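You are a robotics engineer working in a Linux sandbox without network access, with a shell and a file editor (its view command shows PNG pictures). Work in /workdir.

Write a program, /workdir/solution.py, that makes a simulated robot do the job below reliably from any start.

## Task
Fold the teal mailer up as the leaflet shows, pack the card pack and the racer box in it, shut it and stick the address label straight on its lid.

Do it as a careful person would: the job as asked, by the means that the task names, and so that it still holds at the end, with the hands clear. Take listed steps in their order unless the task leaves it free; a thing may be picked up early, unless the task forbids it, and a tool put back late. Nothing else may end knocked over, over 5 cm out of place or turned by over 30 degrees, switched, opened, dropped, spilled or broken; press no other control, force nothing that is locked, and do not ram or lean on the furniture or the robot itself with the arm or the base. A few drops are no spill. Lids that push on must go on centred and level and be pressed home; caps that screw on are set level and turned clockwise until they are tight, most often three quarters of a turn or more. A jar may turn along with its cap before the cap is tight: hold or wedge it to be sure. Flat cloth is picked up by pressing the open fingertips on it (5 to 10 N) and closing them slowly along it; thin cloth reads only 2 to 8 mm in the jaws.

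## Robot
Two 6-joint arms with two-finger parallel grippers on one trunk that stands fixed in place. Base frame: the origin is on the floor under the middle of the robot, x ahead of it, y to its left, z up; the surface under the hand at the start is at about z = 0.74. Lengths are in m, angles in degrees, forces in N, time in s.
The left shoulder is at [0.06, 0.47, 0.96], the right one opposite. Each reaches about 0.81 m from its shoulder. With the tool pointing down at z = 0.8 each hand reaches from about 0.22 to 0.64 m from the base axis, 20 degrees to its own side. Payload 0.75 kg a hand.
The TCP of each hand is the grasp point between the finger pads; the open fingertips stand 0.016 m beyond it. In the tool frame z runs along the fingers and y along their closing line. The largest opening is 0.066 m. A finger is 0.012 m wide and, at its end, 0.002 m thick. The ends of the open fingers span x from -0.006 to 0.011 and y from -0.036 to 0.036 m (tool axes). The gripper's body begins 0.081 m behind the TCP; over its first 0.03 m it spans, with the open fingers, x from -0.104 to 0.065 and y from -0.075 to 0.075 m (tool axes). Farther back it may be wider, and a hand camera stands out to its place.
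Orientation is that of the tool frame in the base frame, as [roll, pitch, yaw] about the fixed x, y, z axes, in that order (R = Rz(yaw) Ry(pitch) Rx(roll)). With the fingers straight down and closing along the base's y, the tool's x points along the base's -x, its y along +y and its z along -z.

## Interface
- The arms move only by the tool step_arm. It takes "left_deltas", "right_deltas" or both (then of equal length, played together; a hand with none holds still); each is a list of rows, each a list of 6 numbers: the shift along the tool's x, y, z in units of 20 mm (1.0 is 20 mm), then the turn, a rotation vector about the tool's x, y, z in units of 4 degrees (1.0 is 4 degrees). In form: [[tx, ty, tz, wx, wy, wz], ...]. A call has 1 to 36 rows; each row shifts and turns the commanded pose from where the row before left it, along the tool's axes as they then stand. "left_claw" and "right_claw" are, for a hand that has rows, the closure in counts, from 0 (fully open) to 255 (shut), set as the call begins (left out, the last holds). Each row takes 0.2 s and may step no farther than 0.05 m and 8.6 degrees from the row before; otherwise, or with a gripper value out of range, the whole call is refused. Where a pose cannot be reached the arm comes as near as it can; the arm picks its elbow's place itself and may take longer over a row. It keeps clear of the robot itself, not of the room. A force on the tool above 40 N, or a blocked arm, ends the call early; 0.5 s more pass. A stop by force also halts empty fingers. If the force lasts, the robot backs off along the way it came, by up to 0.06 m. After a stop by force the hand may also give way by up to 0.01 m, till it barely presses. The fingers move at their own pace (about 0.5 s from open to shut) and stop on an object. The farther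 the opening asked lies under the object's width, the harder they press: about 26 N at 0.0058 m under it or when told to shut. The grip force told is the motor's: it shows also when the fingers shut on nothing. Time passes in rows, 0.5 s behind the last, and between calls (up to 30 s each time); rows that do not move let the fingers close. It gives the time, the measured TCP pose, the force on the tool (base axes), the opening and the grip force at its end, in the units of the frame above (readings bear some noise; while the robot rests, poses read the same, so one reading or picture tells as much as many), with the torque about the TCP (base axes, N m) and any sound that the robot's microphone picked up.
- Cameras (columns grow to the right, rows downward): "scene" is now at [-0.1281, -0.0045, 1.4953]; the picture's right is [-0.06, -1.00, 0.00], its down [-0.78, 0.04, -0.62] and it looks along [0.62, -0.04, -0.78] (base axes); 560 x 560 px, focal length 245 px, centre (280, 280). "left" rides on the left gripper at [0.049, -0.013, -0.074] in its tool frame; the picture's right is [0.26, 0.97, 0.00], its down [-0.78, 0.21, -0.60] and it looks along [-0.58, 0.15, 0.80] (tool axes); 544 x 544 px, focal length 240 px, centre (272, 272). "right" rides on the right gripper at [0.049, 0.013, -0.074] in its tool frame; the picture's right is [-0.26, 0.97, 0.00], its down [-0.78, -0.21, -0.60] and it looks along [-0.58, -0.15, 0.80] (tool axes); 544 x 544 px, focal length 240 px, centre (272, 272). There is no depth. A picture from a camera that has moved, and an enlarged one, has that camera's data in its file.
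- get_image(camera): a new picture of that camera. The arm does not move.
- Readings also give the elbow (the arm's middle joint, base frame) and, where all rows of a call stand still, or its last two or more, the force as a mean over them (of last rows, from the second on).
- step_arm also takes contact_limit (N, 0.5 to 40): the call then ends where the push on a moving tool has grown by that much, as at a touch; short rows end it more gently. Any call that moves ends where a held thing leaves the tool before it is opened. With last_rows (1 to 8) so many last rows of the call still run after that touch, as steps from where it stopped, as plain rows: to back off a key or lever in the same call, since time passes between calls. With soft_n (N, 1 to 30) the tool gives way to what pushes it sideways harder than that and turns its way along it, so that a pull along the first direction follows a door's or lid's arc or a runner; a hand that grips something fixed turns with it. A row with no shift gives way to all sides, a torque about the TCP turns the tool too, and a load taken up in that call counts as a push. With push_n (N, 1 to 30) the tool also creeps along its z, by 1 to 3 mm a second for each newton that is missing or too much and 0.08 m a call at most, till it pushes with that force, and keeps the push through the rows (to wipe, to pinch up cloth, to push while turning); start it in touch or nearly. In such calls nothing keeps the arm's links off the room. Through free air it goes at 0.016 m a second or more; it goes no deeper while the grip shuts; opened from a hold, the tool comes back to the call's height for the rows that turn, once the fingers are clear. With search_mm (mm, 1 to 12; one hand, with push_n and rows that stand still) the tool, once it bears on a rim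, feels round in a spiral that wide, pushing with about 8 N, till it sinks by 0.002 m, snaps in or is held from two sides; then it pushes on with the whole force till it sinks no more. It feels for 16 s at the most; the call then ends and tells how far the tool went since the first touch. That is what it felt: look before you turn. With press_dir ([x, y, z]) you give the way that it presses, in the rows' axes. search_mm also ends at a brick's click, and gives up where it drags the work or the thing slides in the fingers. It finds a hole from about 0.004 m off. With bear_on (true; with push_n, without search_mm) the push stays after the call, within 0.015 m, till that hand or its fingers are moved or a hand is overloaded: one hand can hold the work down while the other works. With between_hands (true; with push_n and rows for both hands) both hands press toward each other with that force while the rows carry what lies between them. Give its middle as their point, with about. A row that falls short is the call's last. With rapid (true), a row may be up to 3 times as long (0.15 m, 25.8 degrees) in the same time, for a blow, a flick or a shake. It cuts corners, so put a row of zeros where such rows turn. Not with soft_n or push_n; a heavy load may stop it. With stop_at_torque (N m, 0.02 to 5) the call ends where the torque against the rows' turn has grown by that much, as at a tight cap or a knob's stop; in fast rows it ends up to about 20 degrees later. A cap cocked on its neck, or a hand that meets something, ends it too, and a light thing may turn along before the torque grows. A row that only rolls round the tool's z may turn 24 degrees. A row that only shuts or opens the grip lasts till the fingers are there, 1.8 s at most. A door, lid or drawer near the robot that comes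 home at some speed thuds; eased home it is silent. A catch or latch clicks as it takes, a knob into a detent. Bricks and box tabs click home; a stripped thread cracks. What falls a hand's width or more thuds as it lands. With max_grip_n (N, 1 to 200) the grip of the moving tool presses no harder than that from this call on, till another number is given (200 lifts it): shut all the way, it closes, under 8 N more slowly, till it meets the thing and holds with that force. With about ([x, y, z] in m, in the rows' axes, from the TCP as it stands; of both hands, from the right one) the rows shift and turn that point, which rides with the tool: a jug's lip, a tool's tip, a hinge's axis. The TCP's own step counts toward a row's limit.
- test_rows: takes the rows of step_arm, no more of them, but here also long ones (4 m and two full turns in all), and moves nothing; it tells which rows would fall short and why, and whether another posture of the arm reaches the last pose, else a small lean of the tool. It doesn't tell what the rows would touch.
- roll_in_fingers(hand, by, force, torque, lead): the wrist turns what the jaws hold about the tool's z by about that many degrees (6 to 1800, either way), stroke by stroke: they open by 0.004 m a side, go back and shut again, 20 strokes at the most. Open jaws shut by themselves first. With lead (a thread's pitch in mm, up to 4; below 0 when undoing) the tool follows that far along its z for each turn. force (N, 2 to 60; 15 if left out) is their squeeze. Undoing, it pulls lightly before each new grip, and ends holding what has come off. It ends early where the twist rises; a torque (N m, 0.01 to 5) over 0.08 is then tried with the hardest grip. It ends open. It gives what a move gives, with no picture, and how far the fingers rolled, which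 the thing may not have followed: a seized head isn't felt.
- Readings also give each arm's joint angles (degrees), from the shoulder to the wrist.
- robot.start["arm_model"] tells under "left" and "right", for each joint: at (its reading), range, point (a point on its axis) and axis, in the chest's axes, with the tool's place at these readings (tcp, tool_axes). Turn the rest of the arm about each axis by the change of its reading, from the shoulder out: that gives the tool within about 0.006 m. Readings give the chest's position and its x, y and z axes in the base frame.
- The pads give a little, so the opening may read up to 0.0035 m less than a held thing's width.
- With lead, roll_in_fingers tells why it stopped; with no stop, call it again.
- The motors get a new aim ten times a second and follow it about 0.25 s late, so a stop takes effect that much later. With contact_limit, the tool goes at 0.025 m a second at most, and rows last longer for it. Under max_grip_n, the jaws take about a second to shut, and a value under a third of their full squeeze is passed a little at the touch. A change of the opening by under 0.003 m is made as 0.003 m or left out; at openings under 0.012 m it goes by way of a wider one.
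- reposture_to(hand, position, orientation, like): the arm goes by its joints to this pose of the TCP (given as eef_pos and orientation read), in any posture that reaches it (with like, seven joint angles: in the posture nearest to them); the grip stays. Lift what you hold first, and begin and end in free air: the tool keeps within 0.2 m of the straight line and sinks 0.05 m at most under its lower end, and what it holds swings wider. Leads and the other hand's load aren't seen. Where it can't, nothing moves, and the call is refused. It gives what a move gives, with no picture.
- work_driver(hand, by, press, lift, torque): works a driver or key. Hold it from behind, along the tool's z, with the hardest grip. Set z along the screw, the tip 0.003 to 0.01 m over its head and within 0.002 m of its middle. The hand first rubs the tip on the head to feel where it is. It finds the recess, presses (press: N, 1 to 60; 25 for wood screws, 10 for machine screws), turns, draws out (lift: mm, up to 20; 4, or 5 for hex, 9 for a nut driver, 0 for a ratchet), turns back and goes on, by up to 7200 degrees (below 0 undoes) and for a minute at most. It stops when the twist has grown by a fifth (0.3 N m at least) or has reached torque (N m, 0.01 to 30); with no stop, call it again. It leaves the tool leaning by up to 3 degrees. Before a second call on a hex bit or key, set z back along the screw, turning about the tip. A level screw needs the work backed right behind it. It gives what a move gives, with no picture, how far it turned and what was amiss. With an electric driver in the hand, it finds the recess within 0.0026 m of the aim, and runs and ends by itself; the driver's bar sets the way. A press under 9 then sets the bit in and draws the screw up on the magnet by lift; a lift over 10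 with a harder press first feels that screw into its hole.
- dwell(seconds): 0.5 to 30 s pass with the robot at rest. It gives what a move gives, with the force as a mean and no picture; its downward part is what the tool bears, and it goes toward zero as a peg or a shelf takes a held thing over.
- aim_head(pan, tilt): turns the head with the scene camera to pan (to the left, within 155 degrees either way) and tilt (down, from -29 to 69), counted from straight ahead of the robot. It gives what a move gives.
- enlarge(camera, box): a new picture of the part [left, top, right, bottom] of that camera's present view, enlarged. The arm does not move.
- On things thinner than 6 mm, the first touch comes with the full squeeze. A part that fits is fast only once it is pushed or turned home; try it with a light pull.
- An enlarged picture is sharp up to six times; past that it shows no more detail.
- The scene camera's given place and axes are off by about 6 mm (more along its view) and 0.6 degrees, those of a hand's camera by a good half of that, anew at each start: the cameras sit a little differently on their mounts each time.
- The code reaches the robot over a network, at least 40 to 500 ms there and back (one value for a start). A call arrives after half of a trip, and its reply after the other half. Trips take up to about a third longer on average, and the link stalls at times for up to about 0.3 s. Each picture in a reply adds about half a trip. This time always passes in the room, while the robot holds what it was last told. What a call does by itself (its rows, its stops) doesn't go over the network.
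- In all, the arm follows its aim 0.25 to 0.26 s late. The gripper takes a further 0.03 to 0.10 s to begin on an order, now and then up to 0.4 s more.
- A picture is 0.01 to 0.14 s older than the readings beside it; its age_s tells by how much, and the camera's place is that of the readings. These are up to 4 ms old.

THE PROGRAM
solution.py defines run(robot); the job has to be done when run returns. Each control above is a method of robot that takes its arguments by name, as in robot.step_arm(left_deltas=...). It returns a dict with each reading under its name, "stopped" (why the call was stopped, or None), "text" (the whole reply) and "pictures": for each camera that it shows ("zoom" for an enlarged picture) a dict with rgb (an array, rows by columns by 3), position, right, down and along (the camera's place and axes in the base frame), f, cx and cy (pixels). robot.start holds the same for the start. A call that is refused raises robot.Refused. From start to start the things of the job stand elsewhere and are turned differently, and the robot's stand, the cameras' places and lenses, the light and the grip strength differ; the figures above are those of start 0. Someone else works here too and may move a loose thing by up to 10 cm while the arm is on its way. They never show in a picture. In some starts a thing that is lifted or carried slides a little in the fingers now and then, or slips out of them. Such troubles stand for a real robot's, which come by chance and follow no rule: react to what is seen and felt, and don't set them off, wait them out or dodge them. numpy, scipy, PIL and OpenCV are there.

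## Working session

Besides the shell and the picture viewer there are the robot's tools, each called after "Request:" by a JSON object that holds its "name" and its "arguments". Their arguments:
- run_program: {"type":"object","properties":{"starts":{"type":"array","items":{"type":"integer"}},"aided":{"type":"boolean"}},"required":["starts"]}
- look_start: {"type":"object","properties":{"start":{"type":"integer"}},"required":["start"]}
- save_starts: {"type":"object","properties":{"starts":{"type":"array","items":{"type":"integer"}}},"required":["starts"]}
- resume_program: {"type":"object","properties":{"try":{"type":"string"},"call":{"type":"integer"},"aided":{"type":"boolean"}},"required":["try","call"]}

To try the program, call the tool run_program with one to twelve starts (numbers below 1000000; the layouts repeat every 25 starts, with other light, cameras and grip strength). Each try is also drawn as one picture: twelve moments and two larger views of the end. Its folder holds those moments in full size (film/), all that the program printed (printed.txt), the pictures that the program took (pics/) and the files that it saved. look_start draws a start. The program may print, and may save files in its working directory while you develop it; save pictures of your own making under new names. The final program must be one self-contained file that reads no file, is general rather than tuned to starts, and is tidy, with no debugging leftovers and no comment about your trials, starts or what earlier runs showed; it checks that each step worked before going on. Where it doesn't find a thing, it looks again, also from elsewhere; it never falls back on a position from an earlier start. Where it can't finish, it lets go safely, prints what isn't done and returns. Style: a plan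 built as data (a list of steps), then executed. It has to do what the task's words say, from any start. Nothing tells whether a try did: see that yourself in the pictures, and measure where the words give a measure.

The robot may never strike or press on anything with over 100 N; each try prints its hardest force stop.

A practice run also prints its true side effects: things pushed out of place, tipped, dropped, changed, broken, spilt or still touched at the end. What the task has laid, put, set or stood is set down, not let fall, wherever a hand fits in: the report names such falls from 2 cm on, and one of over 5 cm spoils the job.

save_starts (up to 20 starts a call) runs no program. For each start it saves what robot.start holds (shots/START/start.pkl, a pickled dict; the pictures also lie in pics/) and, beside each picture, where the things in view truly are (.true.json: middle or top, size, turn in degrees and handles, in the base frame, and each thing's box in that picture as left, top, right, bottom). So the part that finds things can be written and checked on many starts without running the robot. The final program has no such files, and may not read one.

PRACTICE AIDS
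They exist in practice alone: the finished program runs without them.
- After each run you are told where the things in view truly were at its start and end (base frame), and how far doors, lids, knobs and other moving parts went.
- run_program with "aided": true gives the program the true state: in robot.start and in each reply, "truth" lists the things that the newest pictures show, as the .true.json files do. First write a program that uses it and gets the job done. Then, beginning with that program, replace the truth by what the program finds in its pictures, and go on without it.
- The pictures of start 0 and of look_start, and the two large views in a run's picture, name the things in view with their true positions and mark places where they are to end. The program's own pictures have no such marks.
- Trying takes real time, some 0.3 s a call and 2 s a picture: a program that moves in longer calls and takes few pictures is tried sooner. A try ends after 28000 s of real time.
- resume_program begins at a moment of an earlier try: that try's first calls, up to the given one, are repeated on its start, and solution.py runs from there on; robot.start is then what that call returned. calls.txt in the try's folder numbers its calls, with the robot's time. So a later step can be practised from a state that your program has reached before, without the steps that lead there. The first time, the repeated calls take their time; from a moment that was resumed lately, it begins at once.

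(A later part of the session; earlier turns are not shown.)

```bash
cd /workdir/src; sed -n 430,840p s4_job.py
```

```text
        rig.move({hand: [raised(box_grip(mailer, hand, packed), 2) for mailer in way]}, stride=12, free=True)
        rig.settle(hand)
        job.mailer = way[-1]
    rig.move({hand: box_grip(job.mailer, hand, packed, splay)}, force={hand: -12 * EZ * (place is None)})


def let_go(job, hand):
    job.rig.move({hand: job.rig.arm[hand].goal})
    job.rig.grip(hand, 40)
    job.leave(hand, back=80)


def push_flap(job, hand, flap, point, leans, camera, top, rest):
    """Fold an upright flap over with the closed fingers on this point of it. The hand leans as given at 0 and 150 degrees."""
    side, now = SIDE[hand], job.mailer.angles[flap]

    def key(angle, under=4.0):
        lean = [np.interp(angle, (0, 150), row) for row in np.transpose(leans)]
        return angle, point[0], point[1] * side, -under, lean[0], lean[1] * side, camera * side

    job.sweep(hand, flap, [flap], [key(now, 18), *map(key, np.linspace(now, top, 6))], EY, 0, back=70, rest=rest)
    job.sweep(hand, flap, [flap], [key(top), key(100), key(85, 10)], EY, 0, stride=18)
    job.rig.move({hand: drawn_back(job.rig.arm[hand].goal, 80)}, free=True)
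    job.mailer = job.mailer.changed(angles={flap: 90})


def fold_ears(job, hand):
    """Push the ears on one side in. The push is low, so that it hardly tilts the walls."""
    hold_box(job, OTHER[hand])
    for end, leans, camera in (('front', ((-6, 38), (5, 46)), 205), ('back', ((8, 49), (-24, 55)), 190)):
        if job.mailer.angles[f'{hand} {end} ear'] < 76:
            push_flap(job, hand, f'{hand} {end} ear', (73 * END[end], 132), leans, camera, 153, 10)
    job.park(hand)
    let_go(job, OTHER[hand])


def right_back_wall(job, hand):
    """Tip the back wall inwards by a wing till it is all but upright. Any farther, and the side flap would catch the wing."""
    rig, side = job.rig, SIDE[hand]
    job.glance('back wall')
    if job.mailer.angles['back wall'] > 86.5:
        return
    axes = job.axes(10, 45 * side, 180 * side)
    behind = pose(axes, job.mailer.spot(f'{hand} wing', (190, 112 * side, -18)))
    rig.travel({hand: drawn_back(behind, 70)}, {hand: 0})
    for x in (64, 59, 54, 47):
        rig.move({hand: [behind, pose(axes, carry(job.mailer.frame, (x, 112 * side, 135)))]}, stride=8, rest=3)
        rig.move({hand: behind}, stride=12)
        job.mailer.angles['back wall'] = max(job.mailer.angles['back wall'], 86)
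        job.glance('back wall')
        if job.mailer.angles['back wall'] > 86.5:
            break
    rig.move({hand: drawn_back(behind, 70)})


def side_attitude(lean, side):
    """Leans and camera bearing of a hand at a side wall. The steeper it stands, the more it leans away from the lid."""
    return np.interp(lean, (0, 15, 28, 38, 47), (-33, -30, -18, -5, 0)), side * lean, 180 * side


def push_side(job, hand, width, *keys, **options):
    """Each key: three crease angles, the inner fingertip's reach along and gap to the inner wall, the hand's lean."""
    side, creases = SIDE[hand], [f'{hand} {part}' for part in SIDE_PARTS]
    keys = [(*angles, 4, side * (165 + reach), -under, *side_attitude(lean, side)) for *angles, reach, under, lean in keys]
    job.sweep(hand, creases[2], creases, keys, -side * EY, width, **options)


def beside(job, hand, y, z, lean):
    return pose(job.axes(*side_attitude(lean, SIDE[hand])), carry(job.mailer.frame, (4, y * SIDE[hand], z)))


def lift_side(job, hand):
    """Tilt the box till the side flap is clear of the table, get under the flap and lift it."""
    rig, holder = job.rig, OTHER[hand]
    level = box_grip(job.mailer, holder, splay=SPLAY)
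    rig.move({holder: raised(about(level[:3, 3], job.mailer.frame[:3, 0], 7 * SIDE[hand]) @ level, 16)}, stride=8, free=True)
    rig.move({hand: [beside(job, hand, 243, 22, 41), beside(job, hand, 216, 20, 41)]}, stride=15, free=True)
    job.say(hand, 'floor', EZ)  # dev
    rig.move({hand: beside(job, hand, 203, 42, 50), holder: level}, stride=6)
    rig.move({holder: level}, force={holder: -12 * EZ})
    job.say(hand, 'floor', EZ)  # dev


def roll_side(job, hand):
    """Push the lifted side flap up, and then over the ears with the inner finger."""
    rig, inward = job.rig, -SIDE[hand] * job.mailer.frame[:3, 1]
    push_side(job, hand, 0, (12, 18, 8, 47, 3, 50), (30, 20, 12, 45, 3, 52), (60, 22, 16, 44, 3, 50))
    rig.move({hand: shift(*(-OPEN / 2 * cos(50) * inward - OPEN / 2 * sin(50) * EZ)) @ rig.arm[hand].goal})
    rig.grip(hand, OPEN)
    push_side(job, hand, OPEN, (60, 22, 16, 44, 3, 50), (86, 22, 16, 44, 1, 42), (86, 42, 24, 44, 0, 32),
              (86, 62, 34, 44, 0, 24), stride=7)


def catch_side(job, hand):
    """Stand up a side flap that has sprung open. It is pushed by its outer wall, as its other creases are weak by now."""
    side, wall = SIDE[hand], f'{hand} outer wall'
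    now = job.mailer.angles[wall]

    def push(width, *keys):
        keys = [(angle, 4, reach * side, -under, *side_attitude(lean, side)) for angle, reach, under, lean in keys]
        job.sweep(hand, wall, [wall], keys, side * EY, width, stride=8, back=70)

    if now < 28:
        push(0, (10, 175, 7, 40), (15, 144, 7, 40), (50, 144, 2, 48), (88, 144, 2, 48), (40, 144, 2, 48))
        job.rig.move({hand: drawn_back(job.rig.arm[hand].goal, 60)})
    now = np.clip(now, 48, 80) - 8
    push(OPEN, (now, 142, 2, np.interp(now, (40, 88), (56, 35))), (88, 142, 2, 35))


def astride(job, hand, width, level, lean=0):
    """Pose of a hand over a side wall, with its outer finger against the wall."""
    return beside(job, hand, 94.7 - width / 2, level, lean)


def squeeze_side(job, hand):
    """Close hard on the doubled wall, which takes its tabs over the floor, then draw them into their slots with a light grip."""
    job.mailer = job.mailer.changed(angles=dict(zip((f'{hand} {part}' for part in SIDE_PARTS), (88, 70, 20))))
    job.glance()
    rig, inward = job.rig, -SIDE[hand] * job.mailer.frame[:3, 1]
    push_side(job, hand, 56, (86, 62, 34, 44, 0, 24), (88, 76, 46, 44, 0, 17), stride=6)
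    push_side(job, hand, 44, (88, 76, 46, 44, 0, 17), (90, 82, 58, 44, 0, 11), stride=6)
    for width, lean in ((30, 8), (18, 4), (12, 3)):
        rig.move({hand: astride(job, hand, width, 16, lean)}, stride=4, width={hand: width},
                 force={hand: inward - 3 * EZ}, rest=3)
        job.say(hand, 'floor', SIDE[hand] * EY)  # dev
    rig.grip(hand, 0)
    job.say(hand, 'floor', SIDE[hand] * EY)  # dev
    rig.move({hand: astride(job, hand, 10, 22)}, width={hand: 0}, rest=3, max_grip_n=7)
    job.say(hand, 'floor', SIDE[hand] * EY)  # dev
    rig.move({hand: astride(job, hand, 10, 16)}, stride=3, force={hand: -10 * EZ}, rest=3)
    job.say(hand, 'floor', SIDE[hand] * EY)  # dev
    rig.move({hand: astride(job, hand, 20, 20)}, width={hand: 26}, max_grip_n=200)
    job.say(hand, 'floor', SIDE[hand] * EY)  # dev
    rig.move({hand: [astride(job, hand, 50, 32, 10), astride(job, hand, 44, 52, 26), astride(job, hand, 10, 75, 42)]},
             width={hand: OPEN}, stride=8)
    job.leave(hand, back=80)


def wall_top(job, hand, lean=36):
    """Pose of the closed fingers on top of a side wall, leaning out of the lid's way."""
    side = SIDE[hand]
    return pose(job.axes(-14, lean * side, 180 * side), carry(job.mailer.frame, (0, 89 * side, 69.5)))


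def fold_side(job, hand):
    rig, outer = job.rig, job.mailer.angles[f'{hand} outer wall']
    before = rig.clicks - job.clicks[hand] * (outer > 82)
    job.clicks[hand] = 0
    hold_box(job, OTHER[hand], splay=SPLAY)
    right_back_wall(job, hand)
    if outer < 20 and sum(job.mailer.angles[f'{hand} {part}'] for part in SIDE_PARTS) < 60:
        rig.travel({hand: beside(job, hand, 250, 110, 42)}, {hand: 0})
        lift_side(job, hand)
        roll_side(job, hand)
    else:
        catch_side(job, hand)
    squeeze_side(job, hand)
    let_go(job, OTHER[hand])
    job.clicks[hand] = rig.clicks - before


def press_side(job, hand):
    tip = wall_top(job, hand)
    job.approach(hand, tip, 60, 0)
    job.press(hand, tip, 6)
    job.rig.move({hand: tip}, force={hand: -14 * EZ}, rest=3)
    job.say(hand, 'floor', EZ)  # dev
    job.leave(hand, back=60)
    job.finished.add(f'{hand} side')


# ---------------------------------------------------------------- packing and shutting

BERTHS = {'card pack': -24, 'racer box': 34}
LID_TOP = 67.5


def choose_hold(job, thing, home):
    """A thing's frame, the way round that the hand turns least on its way home, and the hand's pose in that frame."""
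    arm = job.rig.arm['left']
    for along in (0, -20):
        hold = pose(attitude(-9, 0, 0), (along, 0, thing.size[2] - 11))
        frames = [frame for frame in (thing.frame, thing.frame @ pose(turn(EZ, 180))) if arm.reaches(frame @ hold)]
        for frame in sorted(frames, key=lambda frame: np.abs(arm.joints_for(frame @ hold) - arm.joints_for(home @ hold)).max()):
            if job.rig.allows('left', [at_level(frame @ hold, 130), frame @ hold, shift(-8, 0, -5) @ frame @ hold]):
                return frame, hold
    raise Setback('the goods are out of reach')


def pick_up(job, name, home):
    """Take one of the goods by its long sides with the left hand. Returns it and the hand's pose in its frame."""
    rig, arm, thing = job.rig, job.rig.arm['left'], job.find(name)
    thing.frame, hold = choose_hold(job, thing, home)
    inside = job.mailer.holds(thing.middle)
    opening = min(thing.size[1] + (12 if inside else 30), OPEN)
    rig.travel({'left': at_level(thing.frame @ hold, 130)}, {'left': opening})
    rig.move({'left': raised(thing.frame @ hold, 45)}, free=True)
    rig.settle('left')
    thing = job.confirm(name, thing, 'left', (CARD,) if inside else (0, BOARD))
    rig.move({'left': [raised(thing.frame @ hold, 20), thing.frame @ hold]}, stride=8, free=True)
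    rig.grip('left', 0, rest=7, max_grip_n=12)
    job.say('left', 'floor', EZ)  # dev
    if abs(arm.width - thing.size[1]) > 7:
        raise Setback(f'the {name} is not in the fingers')
    return thing, hold


def set_down(job, tip, width):
    rig = job.rig
    rig.move({'left': raised(tip, 5)}, stride=12, carrying=True, free=True)
    rig.settle('left')
    rig.move({'left': tip}, stride=3, force={'left': -2 * EZ}, rest=2)
    job.say('left', 'floor', EZ)  # dev
    rig.grip('left', width + 6, max_grip_n=200)
    rig.move({'left': [raised(tip, 30), at_level(tip, 130)]}, stride=15, free=True)


def pack(job, name):
    """Carry a thing low to the box, over its side wall, and set it down lengthwise towards the lid."""
    rig, arm = job.rig, job.rig.arm['left']
    home = job.mailer.frame @ shift(3, BERTHS[name], CARD)
    thing, hold = pick_up(job, name, home)
    taken, gate = thing.frame @ hold, job.mailer.frame @ shift(-10, 200, 40) @ hold
    try:
        rig.move({'left': raised(taken, 30)}, stride=12, carrying=True, free=True)
        if not job.mailer.holds(thing.middle):
            rig.travel({'left': gate}, stride=25, carrying=True)
            rig.move({'left': [shift(*-50 * home[:3, 1]) @ at_level(gate, 95),
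                               at_level(shift(*-13 * home[:3, 0]) @ home @ hold, 95)]}, carrying=True, free=True)
        job.check()
        held, seen = fit_edges(Block(arm.tip @ inv(hold), thing.size), rig.picture('left'), np.eye(6)[[0, 2, 4]], vec(20, 6, 8))
        job.seen_thing(name, held, seen, carry(inv(arm.tip @ inv(hold)), held.frame[:3, 3]), gap(held.frame, arm.tip @ inv(hold)))  # dev
        if seen > 0.5:
            hold = inv(held.frame) @ arm.tip
        rig.move({'left': raised(home @ hold, arm.tip[2, 3] - (home @ hold)[2, 3])}, stride=10, carrying=True, free=True)
        set_down(job, home @ hold, thing.size[1])
    except Setback:
        if abs(arm.width - thing.size[1]) < 7 and arm.asked < 1:
            rig.move({'left': at_level(arm.tip, 100)}, stride=12)
            rig.travel({'left': at_level(taken, 100)})
            set_down(job, taken, thing.size[1])
        raise
    job.goods[name] = Block(home, thing.size)
    rig.move({'left': at_level(gate, 150)}, free=True)
    job.park('left')


def is_packed(job, attempts, name):
    """Whether a thing lies on the floor of the box in its own half, clear of where the lid's flaps go in."""
    if name not in job.goods:
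        return False
    x, y, z = carry(inv(job.mailer.frame), job.find(name).corners()).T
    return z.min() < 8 and abs(x.mean()) < 25 and np.abs(y).max() < 76 and abs(y.mean() - BERTHS[name]) < 8 + 3 * attempts


def crease_tuck(job, angle, seconds):
    """Pinch the tuck flap from the side and fold it well over."""
    rig, now = job.rig, job.mailer.angles['tuck flap']

    def grip(angle):
        return on_panel(job.mailer.changed(angles={'tuck flap': angle}), 'tuck flap', (267, 58, CARD / 2), 70, 0, -1)

    hold_box(job, 'right', packed=True)
    rig.travel({'left': drawn_back(grip(now), 90)}, {'left': 44})
    rig.move({'left': grip(now)}, stride=15, free=True)
    rig.grip('left', 0)
    rig.move({'left': list(map(grip, np.linspace(now, angle, 16)[1:]))}, stride=10)
    rig.call('dwell', seconds=seconds)
    job.say('left', 'tuck flap', EZ)  # dev
    rig.move({'left': list(map(grip, np.linspace(angle, angle - 55, 7)[1:]))}, stride=15)
    rig.grip('left', 30)
    job.leave('left', back=90)
    let_go(job, 'right')


def start_wing(job, hand):
    """Pinch a wing and turn it forwards. A mere push would only shut the lid."""
    rig, side, wing = job.rig, SIDE[hand], f'{hand} wing'
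    now = job.mailer.angles[wing]

    def grip(angle):
        tip = on_panel(job.mailer.changed(angles={wing: angle}), wing, (178, 125 * side, CARD / 2), 35 * side, 0, side)
        return about(tip[:3, 3], EZ, -0.12 * angle * side) @ tip

    rig.travel({hand: drawn_back(grip(now), 80)}, {hand: 44})
    rig.move({hand: grip(now)}, stride=15, free=True)
    rig.grip(hand, 0)
    rig.move({hand: list(map(grip, np.linspace(now, 95, 12)[1:]))}, stride=10, rest=8)
    job.say(hand, wing, EZ)  # dev
    rig.move({hand: list(map(grip, np.linspace(95, 45, 6)[1:]))}, stride=15)
    rig.grip(hand, 36)
    rig.move({hand: drawn_back(grip(45), 70)}, free=True)
    job.say(hand, wing, EZ)  # dev
    job.mailer = job.mailer.changed(angles={wing: 45})


def crease_wing(job, hand, opening):
    """Wipe a wing over with one finger while the other passes behind the lid, and squeeze the two together."""
    rig, side, wing = job.rig, SIDE[hand], f'{hand} wing'
    axes, ahead, now = job.axes(0, 68 * side, 90 * side), -job.mailer.frame[:3, 0], job.mailer.angles[wing]

    def wiping(angle, under=1.0, width=OPEN):
        return finger(axes, job.mailer.changed(angles={wing: angle}).spot(wing, (174, 124 * side, -under)), ahead, width)

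    def around(level):
        return pose(axes, job.mailer.spot('lid', (174, 22 * side, level)))

    rig.travel({hand: drawn_back(wiping(now, 16), 60)}, {hand: OPEN})
    rig.move({hand: wiping(now, 16)}, stride=15, free=True)
    inward = {hand: -4 * side * job.mailer.frame[:3, 1]}
    rig.move({hand: list(map(wiping, np.linspace(now, 125, 7)))}, stride=8, force=inward)
    rig.move({hand: wiping(142, 1, 34)}, width={hand: 34}, force=inward, rest=2)
    job.say(hand, wing, ahead)  # dev
    rig.move({hand: around(opening / 2)}, width={hand: opening}, stride=6, force=inward, rest=15)
    job.say(hand, wing, ahead)  # dev
    for width in (40, 54, OPEN):
        rig.move({hand: around(width / 2 + 2)}, width={hand: width}, stride=6)
    rig.move({hand: drawn_back(around(OPEN / 2 + 2), 120)}, stride=15, free=True)
    job.say(hand, wing, ahead)  # dev
    job.mailer = job.mailer.changed(angles={wing: 92})


def fold_wing(job, hand):
    hold_box(job, OTHER[hand], packed=True)
    if job.mailer.angles[f'{hand} wing'] < 40:
        start_wing(job, hand)
    crease_wing(job, hand, 25)
    job.park(hand)
    let_go(job, OTHER[hand])


def shut_lid(job):
    """With one finger on the lid and one on the tuck flap, lead the flap in behind the front wall. Then press the lid home."""
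    rig = job.rig

    def axes(lean):
        return job.mailer.frame[:3, :3] @ turn(EY, lean) @ attitude(0, 20, 90)

    def astride(angle):
        folded, slant = job.mailer.changed(angles={'lid': angle, 'tuck flap': 113}), np.interp(angle, (0, 68), (8, 42))
        reach = 38 * cos(slant) / sin(113)
        front = folded.spot('tuck flap', (231.4 + reach, 30, 0))
        rear = folded.spot('lid', (231.4 - 38 * sin(slant) + reach * cos(113), 30, 0))
        return pose(axes(slant - angle), (front + rear) / 2)

    def behind(angle, lean, width):
        spot = job.mailer.changed(angles={'lid': angle}).spot('lid', (196, 30, 0))
        return finger(axes(lean), spot, job.mailer.frame[:3, 0], width)

    def on_tuck(tuck, angle):
        spot = job.mailer.changed(angles={'tuck flap': tuck, 'lid': angle}).spot('tuck flap', (273.5, 30, 0))
        return finger(axes(8 - lid), spot, -job.mailer.frame[:3, 0], 54)

    now = job.mailer.angles['tuck flap'], job.mailer.angles['lid']
    lid = max(now[1], 0)
    first = on_tuck(*now)
    above = drawn_back(about(first[:3, 3], job.mailer.frame[:3, 0], -12) @ first, 48)
    rig.travel({'right': drawn_back(wall_top(job, 'right'), 60), 'left': above}, {'right': 0, 'left': 54})
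    job.check()
    job.press('right', wall_top(job, 'right'), 10)
    rig.move({'left': raised(first, 5)}, free=True)
    rig.settle('left')
    rig.move({'left': [on_tuck(*angles) for angles in np.linspace(now, (110, lid), 7)]}, stride=6,
             force={'left': -6 * EZ}, rest=2)
    rig.insist('left', -6 * EZ, 18)
    job.say('left', 'floor', EZ)  # dev
    rig.move({'left': astride(lid)}, width={'left': 41}, force={'left': -6 * EZ}, rest=3)
    job.say('left', 'floor', EZ)  # dev
    rig.move({'left': list(map(astride, np.linspace(lid, 50, 10)[1:]))}, stride=7, force={'left': -4 * EZ}, rest=2)
    push = rig.insist('left', -4 * EZ, 14)
    job.say('left', 'floor', EZ)  # dev
    rig.move({'left': list(map(astride, np.linspace(50, 68, 5)[1:]))}, stride=5, force={'left': push}, rest=2)
    rig.insist('left', push, 14)
    job.say('left', 'floor', EZ)  # dev
    rig.move({'left': behind(69, -12, 44)}, width={'left': 47}, stride=5, force={'left': -6 * EZ})
    job.say('left', 'floor', EZ)  # dev
    rig.move({'left': [behind(angle, 8, 47) for angle in (72, 78, 84, 90)]}, stride=5, force={'left': -8 * EZ})
    job.say('left', 'floor', EZ)  # dev
    rig.move({'left': behind(90, 8, 47)}, force={'left': -12 * EZ})
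    rig.call('dwell', seconds=20)
    job.say('left', 'floor', EZ)  # dev
    rig.move({'left': behind(90, 8, 47)})
    rig.move({'left': behind(78, 8, 47)}, stride=2)
    job.say('left', 'floor', EZ)  # dev
    job.leave('left', 'right', back=80)


def dabbing(frame, y, hand):
    """Pose of a hand with its fingertips before and behind this place on the Y axis of a frame."""
    return frame @ pose(attitude(0, 14 * SIDE[hand], 90 * SIDE[hand]), (0, y, 0))


def press_lid(job):
    """Push the lid home, in case it has come up with its flaps still in the box. It is not forced."""
    rig, hand = job.rig, job.nearer_hand()
    tip = dabbing(job.mailer.frame @ shift(z=LID_TOP), 0, hand)
    job.approach(hand, tip, 70, OPEN)
    for height in range(25, 4, -4):
        rig.move({hand: raised(tip, height)}, stride=8)
        note('  lid', height, (rig.arm[hand].tip - tip)[2, 3].round(1), rig.arm[hand].force.round())  # dev
        if (rig.arm[hand].tip - tip)[2, 3] > height + 6:
            raise Setback('the lid does not give')
    job.press(hand, tip, 10, OPEN)
    rig.call('dwell', seconds=3)
    job.say(hand, 'floor', EZ)  # dev
    job.leave(hand, back=60)
    job.finished.add('lid')
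```

```bash
cd /workdir/src; cat s5_plan.py s3_cal.py d0_dev.py mk.py y4.py
```

```text
# ---------------------------------------------------------------- getting ready

def find_blank(job):
    """Park the hands, find the flat mailer and learn from it how the head's camera really sits."""
    rig = job.rig
    job.park(*HANDS)
    rig.call('aim_head', pan=GAZES[-1][0], tilt=GAZES[-1][1])
    blank = job.elsewhere(lambda: find_flat(rig.picture('scene')))
    picture = rig.close_up(carry(blank.frame, (80, 0, 0)), 620)
    blank = refine(blank, [picture], [], (20, 12, 7, 4))
    if fit_camera(blank, picture, (6, 4, 3)) is None:
        raise Setback('the flat mailer is not seen well')
    rig.correct_head(picture.camera)
    job.mailer = blank


def measure_arm(job, hand):
    try:
        calibrate_arm(job.rig, hand, job.mailer)
    finally:
        job.park(hand)
        picture = job.rig.close_up(carry(job.mailer.frame, (80, 0, 0)), 700)
        before, job.mailer = job.mailer, refine(climb(rove(job.mailer, [picture]), [picture]), [picture], [])
    if gap(before.frame, job.mailer.frame)[0] > 2:
        raise Moved('the mailer has been moved')
    job.finished.add(f'{hand} arm')


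def survey(job):
    """Measure from the arms' own origin from now on, and choose where on the table each part of the work is done."""
    rig, middle = job.rig, job.mailer.frame[:3, 3]
    drift = np.mean([middle - carry(arm.base, middle) for arm in rig.arm.values()], 0)[:2]
    for arm in rig.arm.values():
        arm.base, arm.goal = shift(*drift) @ arm.base, shift(*drift) @ arm.goal
    rig.correct_head(shift(*drift) @ rig.view.camera)
    job.mailer = job.mailer.changed((*drift, 0))
    see_label(job)
    job.feeder_yaw = yaw_of(job.label.frame)
    board = job.elsewhere(lambda: find_board(rig.picture('scene')))
    job.obstacles = [(outline_of(feeder_corners(job.label)), FEEDER_TOP), (board, BOARD + 22)]
    feeder, board = job.obstacles[0][0][:, 1].max(), board[:, 1].min()
    flat = max(min(0, board - 245), min(feeder + 245, (feeder + board) / 2))
    left = min(flat, max(board - 265, feeder + 245, -100))
    job.places = {'back ear': vec(297, flat, -flat / 9), 'back wall': vec(395, flat, 0), 'front wall': vec(426, flat, -15),
                  'left side': vec(385, left, 0), 'right side': vec(380, np.clip(feeder + 395, flat, 140), 0),
                  'packing': vec(392, np.clip(board - 240, -10, 20), 0), 'lid': vec(392, 20, 0)}
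    note('survey', drift, feeder, board, [int(p[1]) for p in job.places.values()])  # dev


# ---------------------------------------------------------------- the plan

class Step:
    """One item of the plan.

    done(job, attempts) tells whether it holds, and act(job, attempts) tries to bring that about once the steps that
    it needs hold. folds gives the angles at which it should leave creases, or None if the mailer is not to be looked at.
    """

    def __init__(self, name, act, done, folds=(), needs=(), tries=4):
        self.name, self.act, self.done, self.needs, self.tries = name, act, done, needs, tries
        self.folds = None if folds is None else dict(folds)


def doing(action, *arguments):
    return lambda job, attempts: action(job, *arguments)


def noted(mark):
    return lambda job, attempts: mark in job.finished


def folded(least, *creases):
    return lambda job, attempts: all(job.mailer.angles[name] >= least - 2 * attempts for name in creases)


def placed(work):
    def done(job, attempts):
        miss = job.mailer.place - job.places[work]
        slack = max(1.0 if job.mailer.angles['front wall'] > 60 else 1.35, attempts / 3)
        return norm(miss[:2]) < 9 * slack and abs(miss[2]) < 3.5 * slack

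    return Step(f'slide the mailer into place for the {work}', lambda job, attempts: slide(job, job.places[work]), done, tries=12)


def handle(end, place):
    ear = f'left {end} ear'
    return Step(f'raise the {ear} as a handle', doing(raise_handle, end),
                lambda job, attempts: job.mailer.angles[ear] > 30 or job.mailer.angles[f'{end} wall'] > 30,
                {ear: 55}, [place], 6)


def wall(end, angle, seconds, rest, least, needs):
    return Step(f'fold the {end} wall', lambda job, attempts: crease_wall(job, end, min(angle + 3 * attempts, 164), seconds),
                folded(least, f'{end} wall'), {f'{end} wall': rest, f'left {end} ear': 3}, needs)


def side(hand, place):
    ears = [f'{hand} {end} ear' for end in END]
    tuck_in = Step(f'fold the {hand} ears in', doing(fold_ears, hand), folded(74, *ears), dict.fromkeys(ears, 86), [place])
    roll = Step(f'roll the {hand} side wall over the ears till its tabs click', doing(fold_side, hand),
                lambda job, attempts: job.mailer.angles[f'{hand} outer wall'] > 82 and (job.clicks[hand] >= 2 or attempts >= 4),
                dict.fromkeys(['front wall', 'back wall', *ears, *(f'{hand} {part}' for part in SIDE_PARTS)], 90),
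                [tuck_in, place], 6)
    return Step(f'press the {hand} side wall home', doing(press_side, hand),
                lambda job, attempts: f'{hand} side' in job.finished and job.mailer.angles[f'{hand} outer wall'] > 82,
                needs=[roll])


def build_plan():
    far, askew, front = placed('back ear'), placed('front wall'), placed('lid')
    wings = [Step(f'fold the {hand} wing of the lid', doing(fold_wing, hand), folded(82, f'{hand} wing'),
                  {f'{hand} wing': 88}, [front]) for hand in HANDS]
    tuck = Step('fold the tuck flap', doing(crease_tuck, 116, 1), folded(42, 'tuck flap'), {'tuck flap': 60}, [front])
    shut = Step('shut the lid', doing(shut_lid), lambda job, attempts: job.mailer.angles['lid'] > 68,
                {'lid': 90, 'tuck flap': 90}, [tuck, *wings, front])
    home = Step('press the lid home', doing(press_lid),
                lambda job, attempts: 'lid' in job.finished and job.mailer.angles['lid'] > 82, {'lid': 90}, [shut])
    room = Step('make room for the fingers at the feeder', doing(turn_feeder), label_is_free, None)
    take = Step('take the label off its feeder', doing(take_label), lambda job, attempts: job.grasp is not None, None, [room])
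    return [
        Step('find the flat mailer', doing(find_blank), lambda job, attempts: job.mailer is not None, None),
        *(Step(f'measure the {hand} arm', doing(measure_arm, hand), noted(f'{hand} arm'), None) for hand in HANDS),
        Step('find the board and the feeder', doing(survey), lambda job, attempts: bool(job.places)),
        wall('back', 130, 3, 60, 40, [handle('back', far), far]),
        wall('back', 158, 10, 91, 85, [placed('back wall')]),
        wall('front', 158, 10, 91, 85, [handle('front', askew), askew]),
        *(side(hand, placed(f'{hand} side')) for hand in HANDS),
        *(Step(f'pack the {name}', doing(pack, name), partial(is_packed, name=name), needs=[placed('packing')], tries=6)
          for name in BERTHS),
        shut,
        Step('lay the label on the lid', doing(lay_label), noted('label laid'), needs=[shut, take]),
        home,
        Step('press the label down', doing(press_label), noted('label pressed'), needs=[home]),
    ]


def achieve(job, step):
    """Work at a step till it holds. An attempt that is given up because a thing was moved counts for little."""
    attempts = 0.0
    while not step.done(job, int(attempts)):
        if attempts >= step.tries:
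            raise Stuck(f'could not {step.name}')
        for need in step.needs:
            achieve(job, need)
        job.begin(step, attempts)  # dev
        in_doubt = False
        try:
            step.act(job, int(attempts))
            attempts += 1
        except MISHAPS as setback:
            print(f'{step.name}: {setback}')
            note('SETBACK', setback)  # dev
            job.recover()
            attempts += 0.25 if isinstance(setback, Moved) else 1
            in_doubt = True
        if step.folds is not None:
            job.look(step.folds, in_doubt)


def let_go_of_all(job):
    with suppress(Setback):
        if job.grasp is not None:
            return_label(job)
    with suppress(Setback):
        job.recover()


def run(robot):
    job, plan = Job(robot), build_plan()
    for index, step in enumerate(plan):
        try:
            achieve(job, step)
        except (*MISHAPS, Stuck) as trouble:
            let_go_of_all(job)
            print(f'Stopped: {trouble}. Not done:', '; '.join(step.name for step in plan[index:]))
            return
    print('The mailer is folded, packed, shut and labelled.')


# ---------------------------------------------------------------- calibration on the flat blank

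FINGER_CORNERS = np.array([(x, y, 16.0) for y in (33.2, -33.2) for x in (8.9, -1.5)])
SURVEY = [(0, 10, 180), (-15, 30, 130), (10, 35, 90), (20, 15, 40), (-25, 10, 20), (-30, 30, 100), (0, 40, 170),
          (15, 20, 220), (-20, 5, 260), (-30, 15, 190), (0, 5, 110)]


def finger_corners(pictures, mount):
    """Pixels of the corners of the open fingertips, which stay dark while the background changes."""
    brightest = np.max([picture.rgb.max(2) for picture in pictures], 0)
    found = []
    for ends in FINGER_CORNERS.reshape(2, 2, 3):
        a, b, root = pictures[0].pixels([*ends, ends.mean(0) * (1, 1.1, -0.25)], mount)
        left, top = ((a + b) / 2 - 60).astype(int)
        window = cv2.resize(brightest[top:top + 120, left:left + 120], None, fx=4, fy=4, interpolation=cv2.INTER_CUBIC)
        dark = (window < np.percentile(window, (8, 70)).mean()).astype(np.uint8)
        contour = max(cv2.findContours(dark, cv2.RETR_EXTERNAL, cv2.CHAIN_APPROX_NONE)[0], key=cv2.contourArea)
        rim = (contour[:, 0] + 0.5) / 4 + (left, top)
        along = unit(b - a)
        ahead = vec(along[1], -along[0]) * np.sign(vec(along[1], -along[0]) @ (a - root))
        first, second = rim[np.argmax(rim @ (ahead - 0.6 * along))], rim[np.argmax(rim @ (ahead + 0.3 * along))]
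        across, back = ((rim - (first + second) / 2) @ np.column_stack([along, -ahead])).T
        lines = []
        for chosen in ((np.abs(across) < 0.3 * norm(b - a)) & (back < 4),
                       (np.abs(norm(rim - first, axis=1) - 17) < 11) & (back > 3) & (across < 0),
                       (np.abs(norm(rim - second, axis=1) - 17) < 11) & (back > 3) & (across > 0)):
            if chosen.sum() < 10:
                return None
            middle = rim[chosen].mean(0)
            normal = np.linalg.svd(rim[chosen] - middle, full_matrices=False)[2][1]
            lines.append(np.r_[normal, -normal @ middle])
        found += [crossing[:2] / crossing[2] for crossing in np.cross(lines[0], lines[1:])]
    return np.array(found)


def survey_poses(arm, blank):
    """Fingertip poses from which the hand's camera sees the blank at many attitudes."""
    side, middle = SIDE[arm.name], carry(blank.frame, (40, 0, 0))
    for lean_x, lean_y, camera in SURVEY:
        axes = attitude(lean_x, side * lean_y, side * camera)
        gaze = axes @ arm.mount[:3, 2]
        place = middle - 90 * gaze * (1, 1, 0) + (0, 0, 100)
        for back in range(0, 200, 20):
            tip = pose(axes, (np.clip(place[0] - back, 290, 450), place[1] + side * back, place[2]))
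            if arm.reaches(shift(20, -side * 20) @ tip) and arm.reaches(tip):
                yield tip
                break


def fit_arm(arm, views, corners=None):
    """Find the arm's base, joint offsets and camera mount from pictures whose true camera poses are known."""
    spread = np.r_[[15, 15, 5, 0.5, 0.5, 2], [2.5] * 6, [4, 4, 4, 0.4, 0.4, 0.4]]
    pivot = shift(320, 0, TABLE)

    def apply(x):
        arm.base, arm.offsets = pivot @ nudge(x[:6]) @ inv(pivot), np.radians(x[6:12])
        arm.mount = arm.told_mount @ nudge(x[12:])

    def residuals(x):
        apply(x)
        parts = []
        for picture, information in views:
            error = inv(picture.camera) @ arm.true_tool(picture.q) @ arm.mount
            doubt = inv(information + np.eye(6) * 1e-3) + np.diag(vec(0.35, 0.35, 0.35, 0.08, 0.08, 0.08) ** 2)
            parts.append(np.linalg.cholesky(inv(doubt)).T @ np.r_[error[:3, 3], np.degrees(rotvec_of(error))])
        if corners is not None:
            parts.append((views[0][0].pixels(FINGER_CORNERS, arm.mount) - corners).ravel() / 0.6)
        return np.concatenate(parts + [x / spread])

    result = least_squares(residuals, np.zeros(18), x_scale=spread, loss='soft_l1', f_scale=2, max_nfev=15)
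    return np.sqrt((residuals(result.x)[:6 * len(views)].reshape(-1, 6) ** 2).mean(1))


def calibrate_arm(rig, hand, blank):
    arm, pictures, views = rig.arm[hand], [], []
    for tip in list(survey_poses(arm, blank)):
        rig.travel({hand: tip})
        picture = rig.picture(hand)
        pictures.append(picture)
        information = fit_camera(blank, picture, (30, 20, 12, 6, 4, 3) if len(views) > 1 else (45, 35, 25, 18, 12, 6, 4, 3))
        if information is not None:
            views.append((picture, information))
            if len(views) < 4:
                fit_arm(arm, views)
                arm.goal = arm.tip
    if len(views) < 6:
        raise Setback(f'the {hand} camera has seen too little of the mailer')
    corners = finger_corners(pictures, arm.told_mount)
    misfits = fit_arm(arm, views, corners)
    note(hand, len(pictures), misfits.round(1), np.degrees(arm.offsets).round(2), (inv(arm.told_mount) @ arm.mount)[:3, 3].round(1), None if corners is None else np.abs(pictures[0].pixels(FINGER_CORNERS, arm.mount) - corners).max().round(1))  # dev
    arm.goal = arm.tip
    if np.median(misfits) > 2.5:
        raise Setback('the mailer did not lie still')


# ---- dev layer
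import pickle, os, time
np.set_printoptions(precision=2, suppress=True, linewidth=220)
LOG = open('log.txt', 'w') if not os.environ.get('OFFLINE') else None
def note(*a): print(*a, file=LOG, flush=True)
def short(n): return ''.join(x[0] for x in n.split())
class Spy:
    def __init__(s, robot, n=0):
        s._r = robot; s.start = robot.start; s.Refused = robot.Refused; s.n = n; s.truth = {}; s.now = {}; s.fresh = set(); s.eat(robot.start); s.last = robot.start
    def eat(s, r):
        if r.get('truth'):
            s.now = {x['name'].replace('teal mailer ', '').replace('lid wing', 'wing'): x for x in r['truth']}
            for k, x in s.now.items():
                if k in s.truth and k not in PANELS and 'centre' in x and 'centre' in s.truth[k]:
                    d = (vec(*x['centre']) - s.truth[k]['centre']) * 1000
                    if norm(d) > 15 and k != LABEL: note('   jump', s.n, k, d.round(), round(x.get('yaw', 0) - s.truth[k].get('yaw', 0)), 'tilt', x.get('tilt'))
            s.truth.update(s.now); s.fresh |= set(s.now)
    def __getattr__(s, k):
        f = getattr(s._r, k)
        def g(**a):
            s.n += 1; r = f(**a); s.eat(r); s.last = r if 'clock' in r and 'left_eef_pos' in r else s.last
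            if r.get('stopped'): note('STOP', s.n, r['stopped'][:110])
            for kk, v in r.items():
                if not ('times; it has' in kk or kk.startswith(('left_', 'right_', 'chest', 'head', 'left joints', 'right joints', 'stopped')) or kk in ('text', 'clock', 'truth', 'pictures', 'arm_model', 'stops so far', 'taken')): note('NOTE', s.n, kk, ':', v)
            return r
        return g
    def angles(s):
        return ' '.join(f"{short(k)}={x['now']:.0f}" for k, x in s.now.items() if 'now' in x and abs(x['now']) > 1.5)
    def mailer(s):
        m = s.truth['teal mailer']
        return Mailer(m['centre'][0] * 1000, m['centre'][1] * 1000, m['yaw'] + 90, {k: x['now'] for k, x in s.truth.items() if k in PANELS and 'now' in x})
def true_things(t):
    out = {}
    for n, extra in (('card pack', 90), ('racer box', 0), (LABEL, 90)):
        if n in t: x = t[n]; out[n] = Block(on_table(x['centre'][0] * 1000, x['centre'][1] * 1000, x['yaw'] + extra, x['centre'][2] * 1000 - SIZES[n][2] / 2 - TABLE), SIZES[n])
    return out
KINDS = (Arm, Rig, Mailer, Job, Block, Picture, Pinch)
def plain(o):
    if isinstance(o, Picture): return ('@', 'Picture', dict(camera=o.camera, focal=o.focal, centre=o.centre, rgb=[0] * len(o.rgb)))
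    if isinstance(o, KINDS): return ('@', type(o).__name__, plain({k: v for k, v in o.__dict__.items() if k != 'robot'}))
    if isinstance(o, dict): return {k: plain(v) for k, v in o.items()}
    return o
def full(o):
    if isinstance(o, tuple) and len(o) == 3 and isinstance(o[0], str) and o[0] == '@':
        x = object.__new__(globals()[o[1]]); x.__dict__.update(full(o[2])); return x
    if isinstance(o, dict): return {k: full(v) for k, v in o.items()}
    return o
def save(job):
    r = job.rig.robot; pickle.dump((plain(job), r.n, r.truth), open(f'ck_{r.n}.pkl', 'wb'))
def restore(blob, robot):
    j, n, truth = pickle.loads(blob); job = full(j); job.rig.robot = None
    for a in job.rig.arm.values(): a.__dict__.setdefault('bias', np.zeros(6)); a.__dict__.setdefault('push', np.zeros(3))
    job.rig.__dict__.setdefault('stopped', []); job.__dict__.setdefault('finger_room', 6.0); job.__dict__.setdefault('doubted', None); job.__dict__.setdefault('feeder_yaw', job.label and yaw_of(job.label.frame))
    if robot is not None:
        job.rig.robot = Spy(robot, n); job.rig.robot.truth = truth | job.rig.robot.truth
    return job
def guarded(f):
    def run(robot):
        try: f(restore(CK, robot) if CK else Job(Spy(robot)))
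        except Exception:
            import traceback; note("\n".join(l[:170] for l in traceback.format_exc().splitlines() if "^^" not in l and "~~" not in l)[-900:])
    return run
COUNT = {}; MOST = [5]; SNAP = [False]; UNTIL = [99]; T0 = time.time()
def _snap(job, h, X=None, span=220):
    job.rig.close_up(job.rig.arm[h].tip[:3, 3] if X is None else X, span); R = job.rig.robot
    if X is None and LABEL in R.now: L = R.now[LABEL]; note('  snap', R.n, *[L.get(k) for k in ('centre', 'yaw', 'tilt')], job.rig.arm[h].tip[:3, 3].round(), job.rig.arm[h].force.round())
def _say(job, h='right', panel='floor', outward=EZ):
    R = job.rig.robot; a = job.rig.arm[h]
    if SNAP[0]:
        job.snap(h, carry(job.mailer.frame, (0, 0, 60)), 420); m = R.mailer(); t = a.tip; t = t @ shift(0, np.sign(t[:3, 1] @ outward) * a.width / 2, 0)
        note('  say', R.n, f"{R.angles()} at {(m.place).round()} tip {carry(inv(m.frames()[list(PANELS).index(panel)]),t[:3,3]).round(1)} F {a.force.round()} w {a.width:.1f}")
def _begin(job, step, attempts):
    R = job.rig.robot; COUNT[step.name] = COUNT.get(step.name, 0) + 1
    if COUNT[step.name] > (MOST[0] if 'slide' not in step.name else 12): raise Stuck('dev limit')
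    save(job); note(f'== {R.n} t{R.last.get("clock"):.0f} r{time.time()-T0:.0f} {step.name} #{attempts}')
def _seen(job, pictures, m):
    R = job.rig.robot
    if pictures: pickle.dump(dict(cams=[p.camera for p in pictures], job=plain(job), seen=m and plain(m), truth=R.truth), open(f'look_{R.n}.pkl', 'wb'))
    if m is None: return
    t = R.mailer() if 'teal mailer' in R.truth else m
    note('look' if pictures else ' glance', R.n, m.place.round(), (m.place - t.place).round(), ' '.join(f"{short(k)}={v:.0f}" + (f"/{t.angles[k]:.0f}" if k in R.fresh and abs(v - t.angles[k]) > 2.5 else '' if k in R.fresh else '?') for k, v in m.angles.items() if (abs(v) > 4 or abs(t.angles[k]) > 4) and (v != 90 or k in R.fresh and abs(t.angles[k] - 90) > 5)))
    R.fresh = set()
def _seen_thing(job, name, b, *more):
    R = job.rig.robot; t = true_things(R.truth).get(name, b); drift = (job.mailer.place - R.mailer().place) if 'teal mailer' in R.truth else vec(0, 0, 0)
    note('  thing', R.n, name[:5], b.frame[:3, 3].round(), round(yaw_of(b.frame)), 'err', ((b.frame - t.frame)[:3, 3] - (*drift[:2], 0)).round(1), round(wrap(yaw_of(b.frame) - yaw_of(t.frame) - drift[2], 180), 1), *[np.round(x, 2) for x in more])
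Job.say, Job.snap, Job.begin, Job.seen, Job.seen_thing = _say, _snap, _begin, _seen, _seen_thing
@guarded
def run(job):
    plan = build_plan()
    for job.index in range(getattr(job, 'index', 0), min(len(plan), UNTIL[0])):
        try: achieve(job, plan[job.index])
        except (Setback, Stuck) as trouble:
            note('GAVE UP', trouble); let_go_of_all(job); return
    save(job); note('DONE', job.rig.robot.n, job.rig.robot.last.get('clock'), round(time.time() - T0))
#!/usr/bin/env python3
# mk.py [extra code or file] [run call]  -> solution.py
import sys,glob,base64,pickle,py_compile,os
os.chdir('/workdir/src')
s=''.join(open(f).read() for f in sorted(glob.glob('s[0-9]*.py')))+open('d0_dev.py').read()
if len(sys.argv)>2:
    d=sorted(glob.glob(f'/workdir/runs/{sys.argv[2]}*'))[0]; b=open(f'{d}/ck_{sys.argv[3]}.pkl','rb').read()
    s+=f"import base64\nCK=base64.b64decode({base64.b64encode(b)!r})\n"; print('resume',os.path.basename(d),'call',pickle.loads(b)[1])
else: s+="CK=None\n"
x=sys.argv[1] if len(sys.argv)>1 else ''
open('/workdir/solution.py','w').write(s+(open(x).read() if x.endswith('.py') else x+'\n')); py_compile.compile('/workdir/solution.py',doraise=True); print('built')
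def raw(job,hand,d,n=1,rot=(0,0,0),**k):
    a=job.rig.arm[hand]; R=a.told[:3,:3]
    row=np.r_[R.T@vec(*d)/20/n,R.T@vec(*rot)/4/n].tolist()
    return job.rig.call('step_arm',**{f'{hand}_deltas':[row]*n+[[0]*6]},**k)
def tell(job,n,pic=False):
    rig=job.rig; a=rig.arm['right']; rig.close_up(a.tip[:3,3],130); R=rig.robot; L=R.truth[LABEL]
    note(' ',R.n,n,'label',(vec(*L['centre'])*1000).round(),L['yaw'],'tip',a.tip[:3,3].round(1),'F',a.force.round(),'w',round(a.width,1),'left',rig.arm['left'].tip[:3,3].round(1))
    if pic: rig.picture('right'); rig.picture('left')
@guarded
def run(job):
    rig=job.rig
    for a in rig.arm.values(): a.read(rig.robot.start)
    tell(job,'start',True); probe(job)
```

```bash
cd /workdir/src; cp old/final_a.py ../solution.py; cat tmp.py; ls ../runs | tail -8; cat ../runs/110_start95/log.txt; cat lib.py | head -60
```

```text
def raw(job,hand,d,n=1,rot=(0,0,0),**k):
    a=job.rig.arm[hand]; R=a.told[:3,:3]
    row=np.r_[R.T@vec(*d)/20/n,R.T@vec(*rot)/4/n].tolist()
    return job.rig.call('step_arm',**{f'{hand}_deltas':[row]*n+[[0]*6]},**k)
def tell(job,n,pic=False):
    rig=job.rig; a=rig.arm['right']; rig.close_up(a.tip[:3,3],130); R=rig.robot; L=R.truth[LABEL]
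    note(' ',R.n,n,'label',(vec(*L['centre'])*1000).round(),L['yaw'],'tip',a.tip[:3,3].round(1),'F',a.force.round(),'w',round(a.width,1),'left',rig.arm['left'].tip[:3,3].round(1))
    if pic: rig.picture('right'); rig.picture('left')
@guarded
def run(job):
    rig=job.rig
    for a in rig.arm.values(): a.read(rig.robot.start)
    tell(job,'start',True); probe(job)
def probe(job):
    a=job.rig.arm['right']; s=-np.sign(a.told[2,1])
    for i in range(2):
        raw(job,'right',(0,0,0),3,(-10,0,0),about=[0.0037,0.007*s,0.016]); tell(job,f'rot{i}')
    for i in range(6):
        raw(job,'right',(0,-7,0),2); tell(job,i)
106_start95
106_start96
106_start97
106_start98
107_start95
108_start95
109_start95
110_start95
  699 start label [395.   2. 812.] 88.0 tip [425.7  -9.7 815.5] F [  5.   5. -10.] w 14.3 left [392.1  18.7 809.4]
  703 rot0 label [395.   1. 813.] 88.0 tip [425.4  -8.8 814.4] F [ 3.  4. -9.] w 14.0 left [391.7  18.2 809.4]
  705 rot1 label [395.   1. 816.] 88.0 tip [428.   -7.3 818. ] F [ 2.  0. -6.] w 14.0 left [391.9  18.3 809.3]
  707 0 label [395.   1. 815.] 88.0 tip [429.2 -10.2 821. ] F [11.  9. -6.] w 14.0 left [391.9  18.3 809.3]
  709 1 label [395.   1. 812.] 88.0 tip [429.6 -17.6 820.6] F [11.  9. -6.] w 14.0 left [391.9  18.3 809.3]
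  711 2 label [395.   1. 806.] 88.0 tip [430.2 -24.7 821.3] F [11.  9. -6.] w 14.0 left [391.9  18.2 809.3]
  713 3 label [395.   0. 806.] 88.0 tip [428.3 -33.2 821. ] F [11.  9. -5.] w 14.0 left [391.9  18.2 809.3]
  715 4 label [395.   0. 806.] 88.0 tip [427.2 -39.1 821.4] F [10.  7. -6.] w 14.0 left [391.9  18.2 809.3]
  717 5 label [395.   0. 806.] 88.0 tip [428.6 -46.5 821.9] F [11.  8. -5.] w 14.0 left [391.9  18.2 809.3]
import os,glob; os.environ['OFFLINE']='1'
for f in sorted(glob.glob('/workdir/src/s[0-9]*.py'))+['/workdir/src/d0_dev.py']: exec(compile(open(f).read(),f,'exec'))
def start(s): return pickle.load(open(f'/workdir/shots/{s}/start.pkl','rb'))
import json
def things(s,cam='scene'): return {x['name']:x for x in json.load(open(f'/workdir/shots/{s}/pics/000_{cam}.true.json'))['things']}
def true_mailer(s):
    t=things(s)['teal mailer']; return Mailer(t['centre'][0]*1000,t['centre'][1]*1000,t['yaw']+90)
from scipy.optimize import nnls
def box(x,y,z): return np.array([[a,b,c] for a in x for b in y for c in z],float)
def mailer_parts(m): return {n:carry(f,[[x,y,z] for x,y in p.corners for z in (0,3)]) for f,(n,p) in zip(m.frames(),PANELS.items())}
def hand_parts(G,w,h):
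    f=np.vstack([box((-a,a),(i,o),(z,)) for z,a,i,o in ((0,5.5,0,2.5),(-57,24,4,25),(-70,28,5,26),(-97,21,7,26))])+[0,w/2,0]; s=-13 if h=='left' else 13
    P={'f+':f,'f-':f*[1,-1,1],'rail':box((-22,22),(-75,75),(-97,-122)),'cube':box((22,62),(s-13,s+13),(-88,-112)),'d405':box((-115,-40),(-22,22),(-113,-160)),
       'motor':box((-40,15),(-20,20),(-122,-155)),'wrist':box((-28,28),(-28,28),(-155,-235))}
    return {k:carry(G,v) for k,v in P.items()}
def cdist(a,b):
    ca,cb=a.mean(0),b.mean(0); lo=norm(ca-cb)-norm(a-ca,axis=1).max()-norm(b-cb,axis=1).max()
    if lo>50: return lo
    Mx=np.zeros((5,len(a)+len(b))); Mx[:3]=np.vstack([a-ca,ca-b]).T/1000; Mx[3,:len(a)]=30; Mx[4,len(a):]=30
    return nnls(Mx,[0,0,0,30,30],maxiter=2000)[1]*1000
PLATFORM=box((-300,178),(-700,700),(770,833))
ARM={h:Arm(h,start(13)) for h in HANDS}
def short(n): return ''.join(x[0] for x in n.split()) if ' ' in n else n
def gaps(m,hands,extra={},thr=12,ik=True):
    Pm=mailer_parts(m); H={h:hand_parts(G,w,h) for h,(G,w) in hands.items()}; out={}
    for h,(G,w) in hands.items():
        if ik:
            a=ARM[h]
            try:
                q=a.joints_for(G); mg=np.degrees(np.minimum(q-a.limits[:,0],a.limits[:,1]-q))
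                if mg.min()<6: out[f'{h[0]} IK{mg.argmin()}']=mg.min()
                fr=np.eye(4); pt=[]
                for ax,p,an in zip(a.axes,a.points,q-a.zero):
                    pt.append(carry(fr,p)); fr=fr@about(p,ax,np.degrees(an))
                H[h]['arm']=np.vstack([box(*[(-25,25)]*3)+pt[4],box(*[(-30,30)]*3)+pt[2]])
            except Setback: out[h[0]+' IK']=-1
        for k,v in H[h].items():
            if k[0]!='f': out[f'{h[0]}.{k}-table']=v[:,2].min()-740
            for n,p in {**Pm,'platform':PLATFORM,**extra}.items(): out[f"{h[0]}.{k}-{short(n)}"]=cdist(v,p)
    if len(H)==2:
        for k,v in H['left'].items():
            for n,p in H['right'].items(): out[f'l.{k}-r.{n}']=cdist(v,p)
    return {k:round(v) for k,v in out.items() if v<thr or 'IK' in k}
def draw(m,hands,name='/workdir/v/b.png',extra={},size=420,span=520):
    """three orthographic views"""
    from scipy.spatial import ConvexHull
    parts=[(v,(160,150,20)) for v in mailer_parts(m).values()]+[(v,(0,120,230)) for v in extra.values()]
    for h,(G,w) in hands.items(): parts+=[(v,(60,60,200) if h=='left' else (60,60,60)) for v in hand_parts(G,w,h).values()]
    ims=[]; c=carry(m.frame,(20,0,0))
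    for A_ in (np.array([[0,-1,0],[-1,0,0]]),np.array([[0,-1,0],[0,0,-1]]),np.array([[1,0,0],[0,0,-1]])):
        im=np.full((size,size,3),255,np.uint8); o=c+(0,0,span*.35*(A_[1,2]!=0))
        for v,col in parts:
            p=((v-o)@A_.T*size/span+size/2); cv2.polylines(im,[cv2.convexHull((p*16).astype(np.int32))],True,col,1,cv2.LINE_AA,4)
        ims.append(im)
    im=np.hstack(ims)
    if name: cv2.imwrite(name,im)
    return im
def optimise(f,x0,sig,n=600,seed=0):
    """maximise f by a small evolution strategy"""
    rg=np.random.default_rng(seed); x=np.array(x0,float); sig=np.array(sig,float); best=(f(x),x.copy()); s=sig.copy()
```

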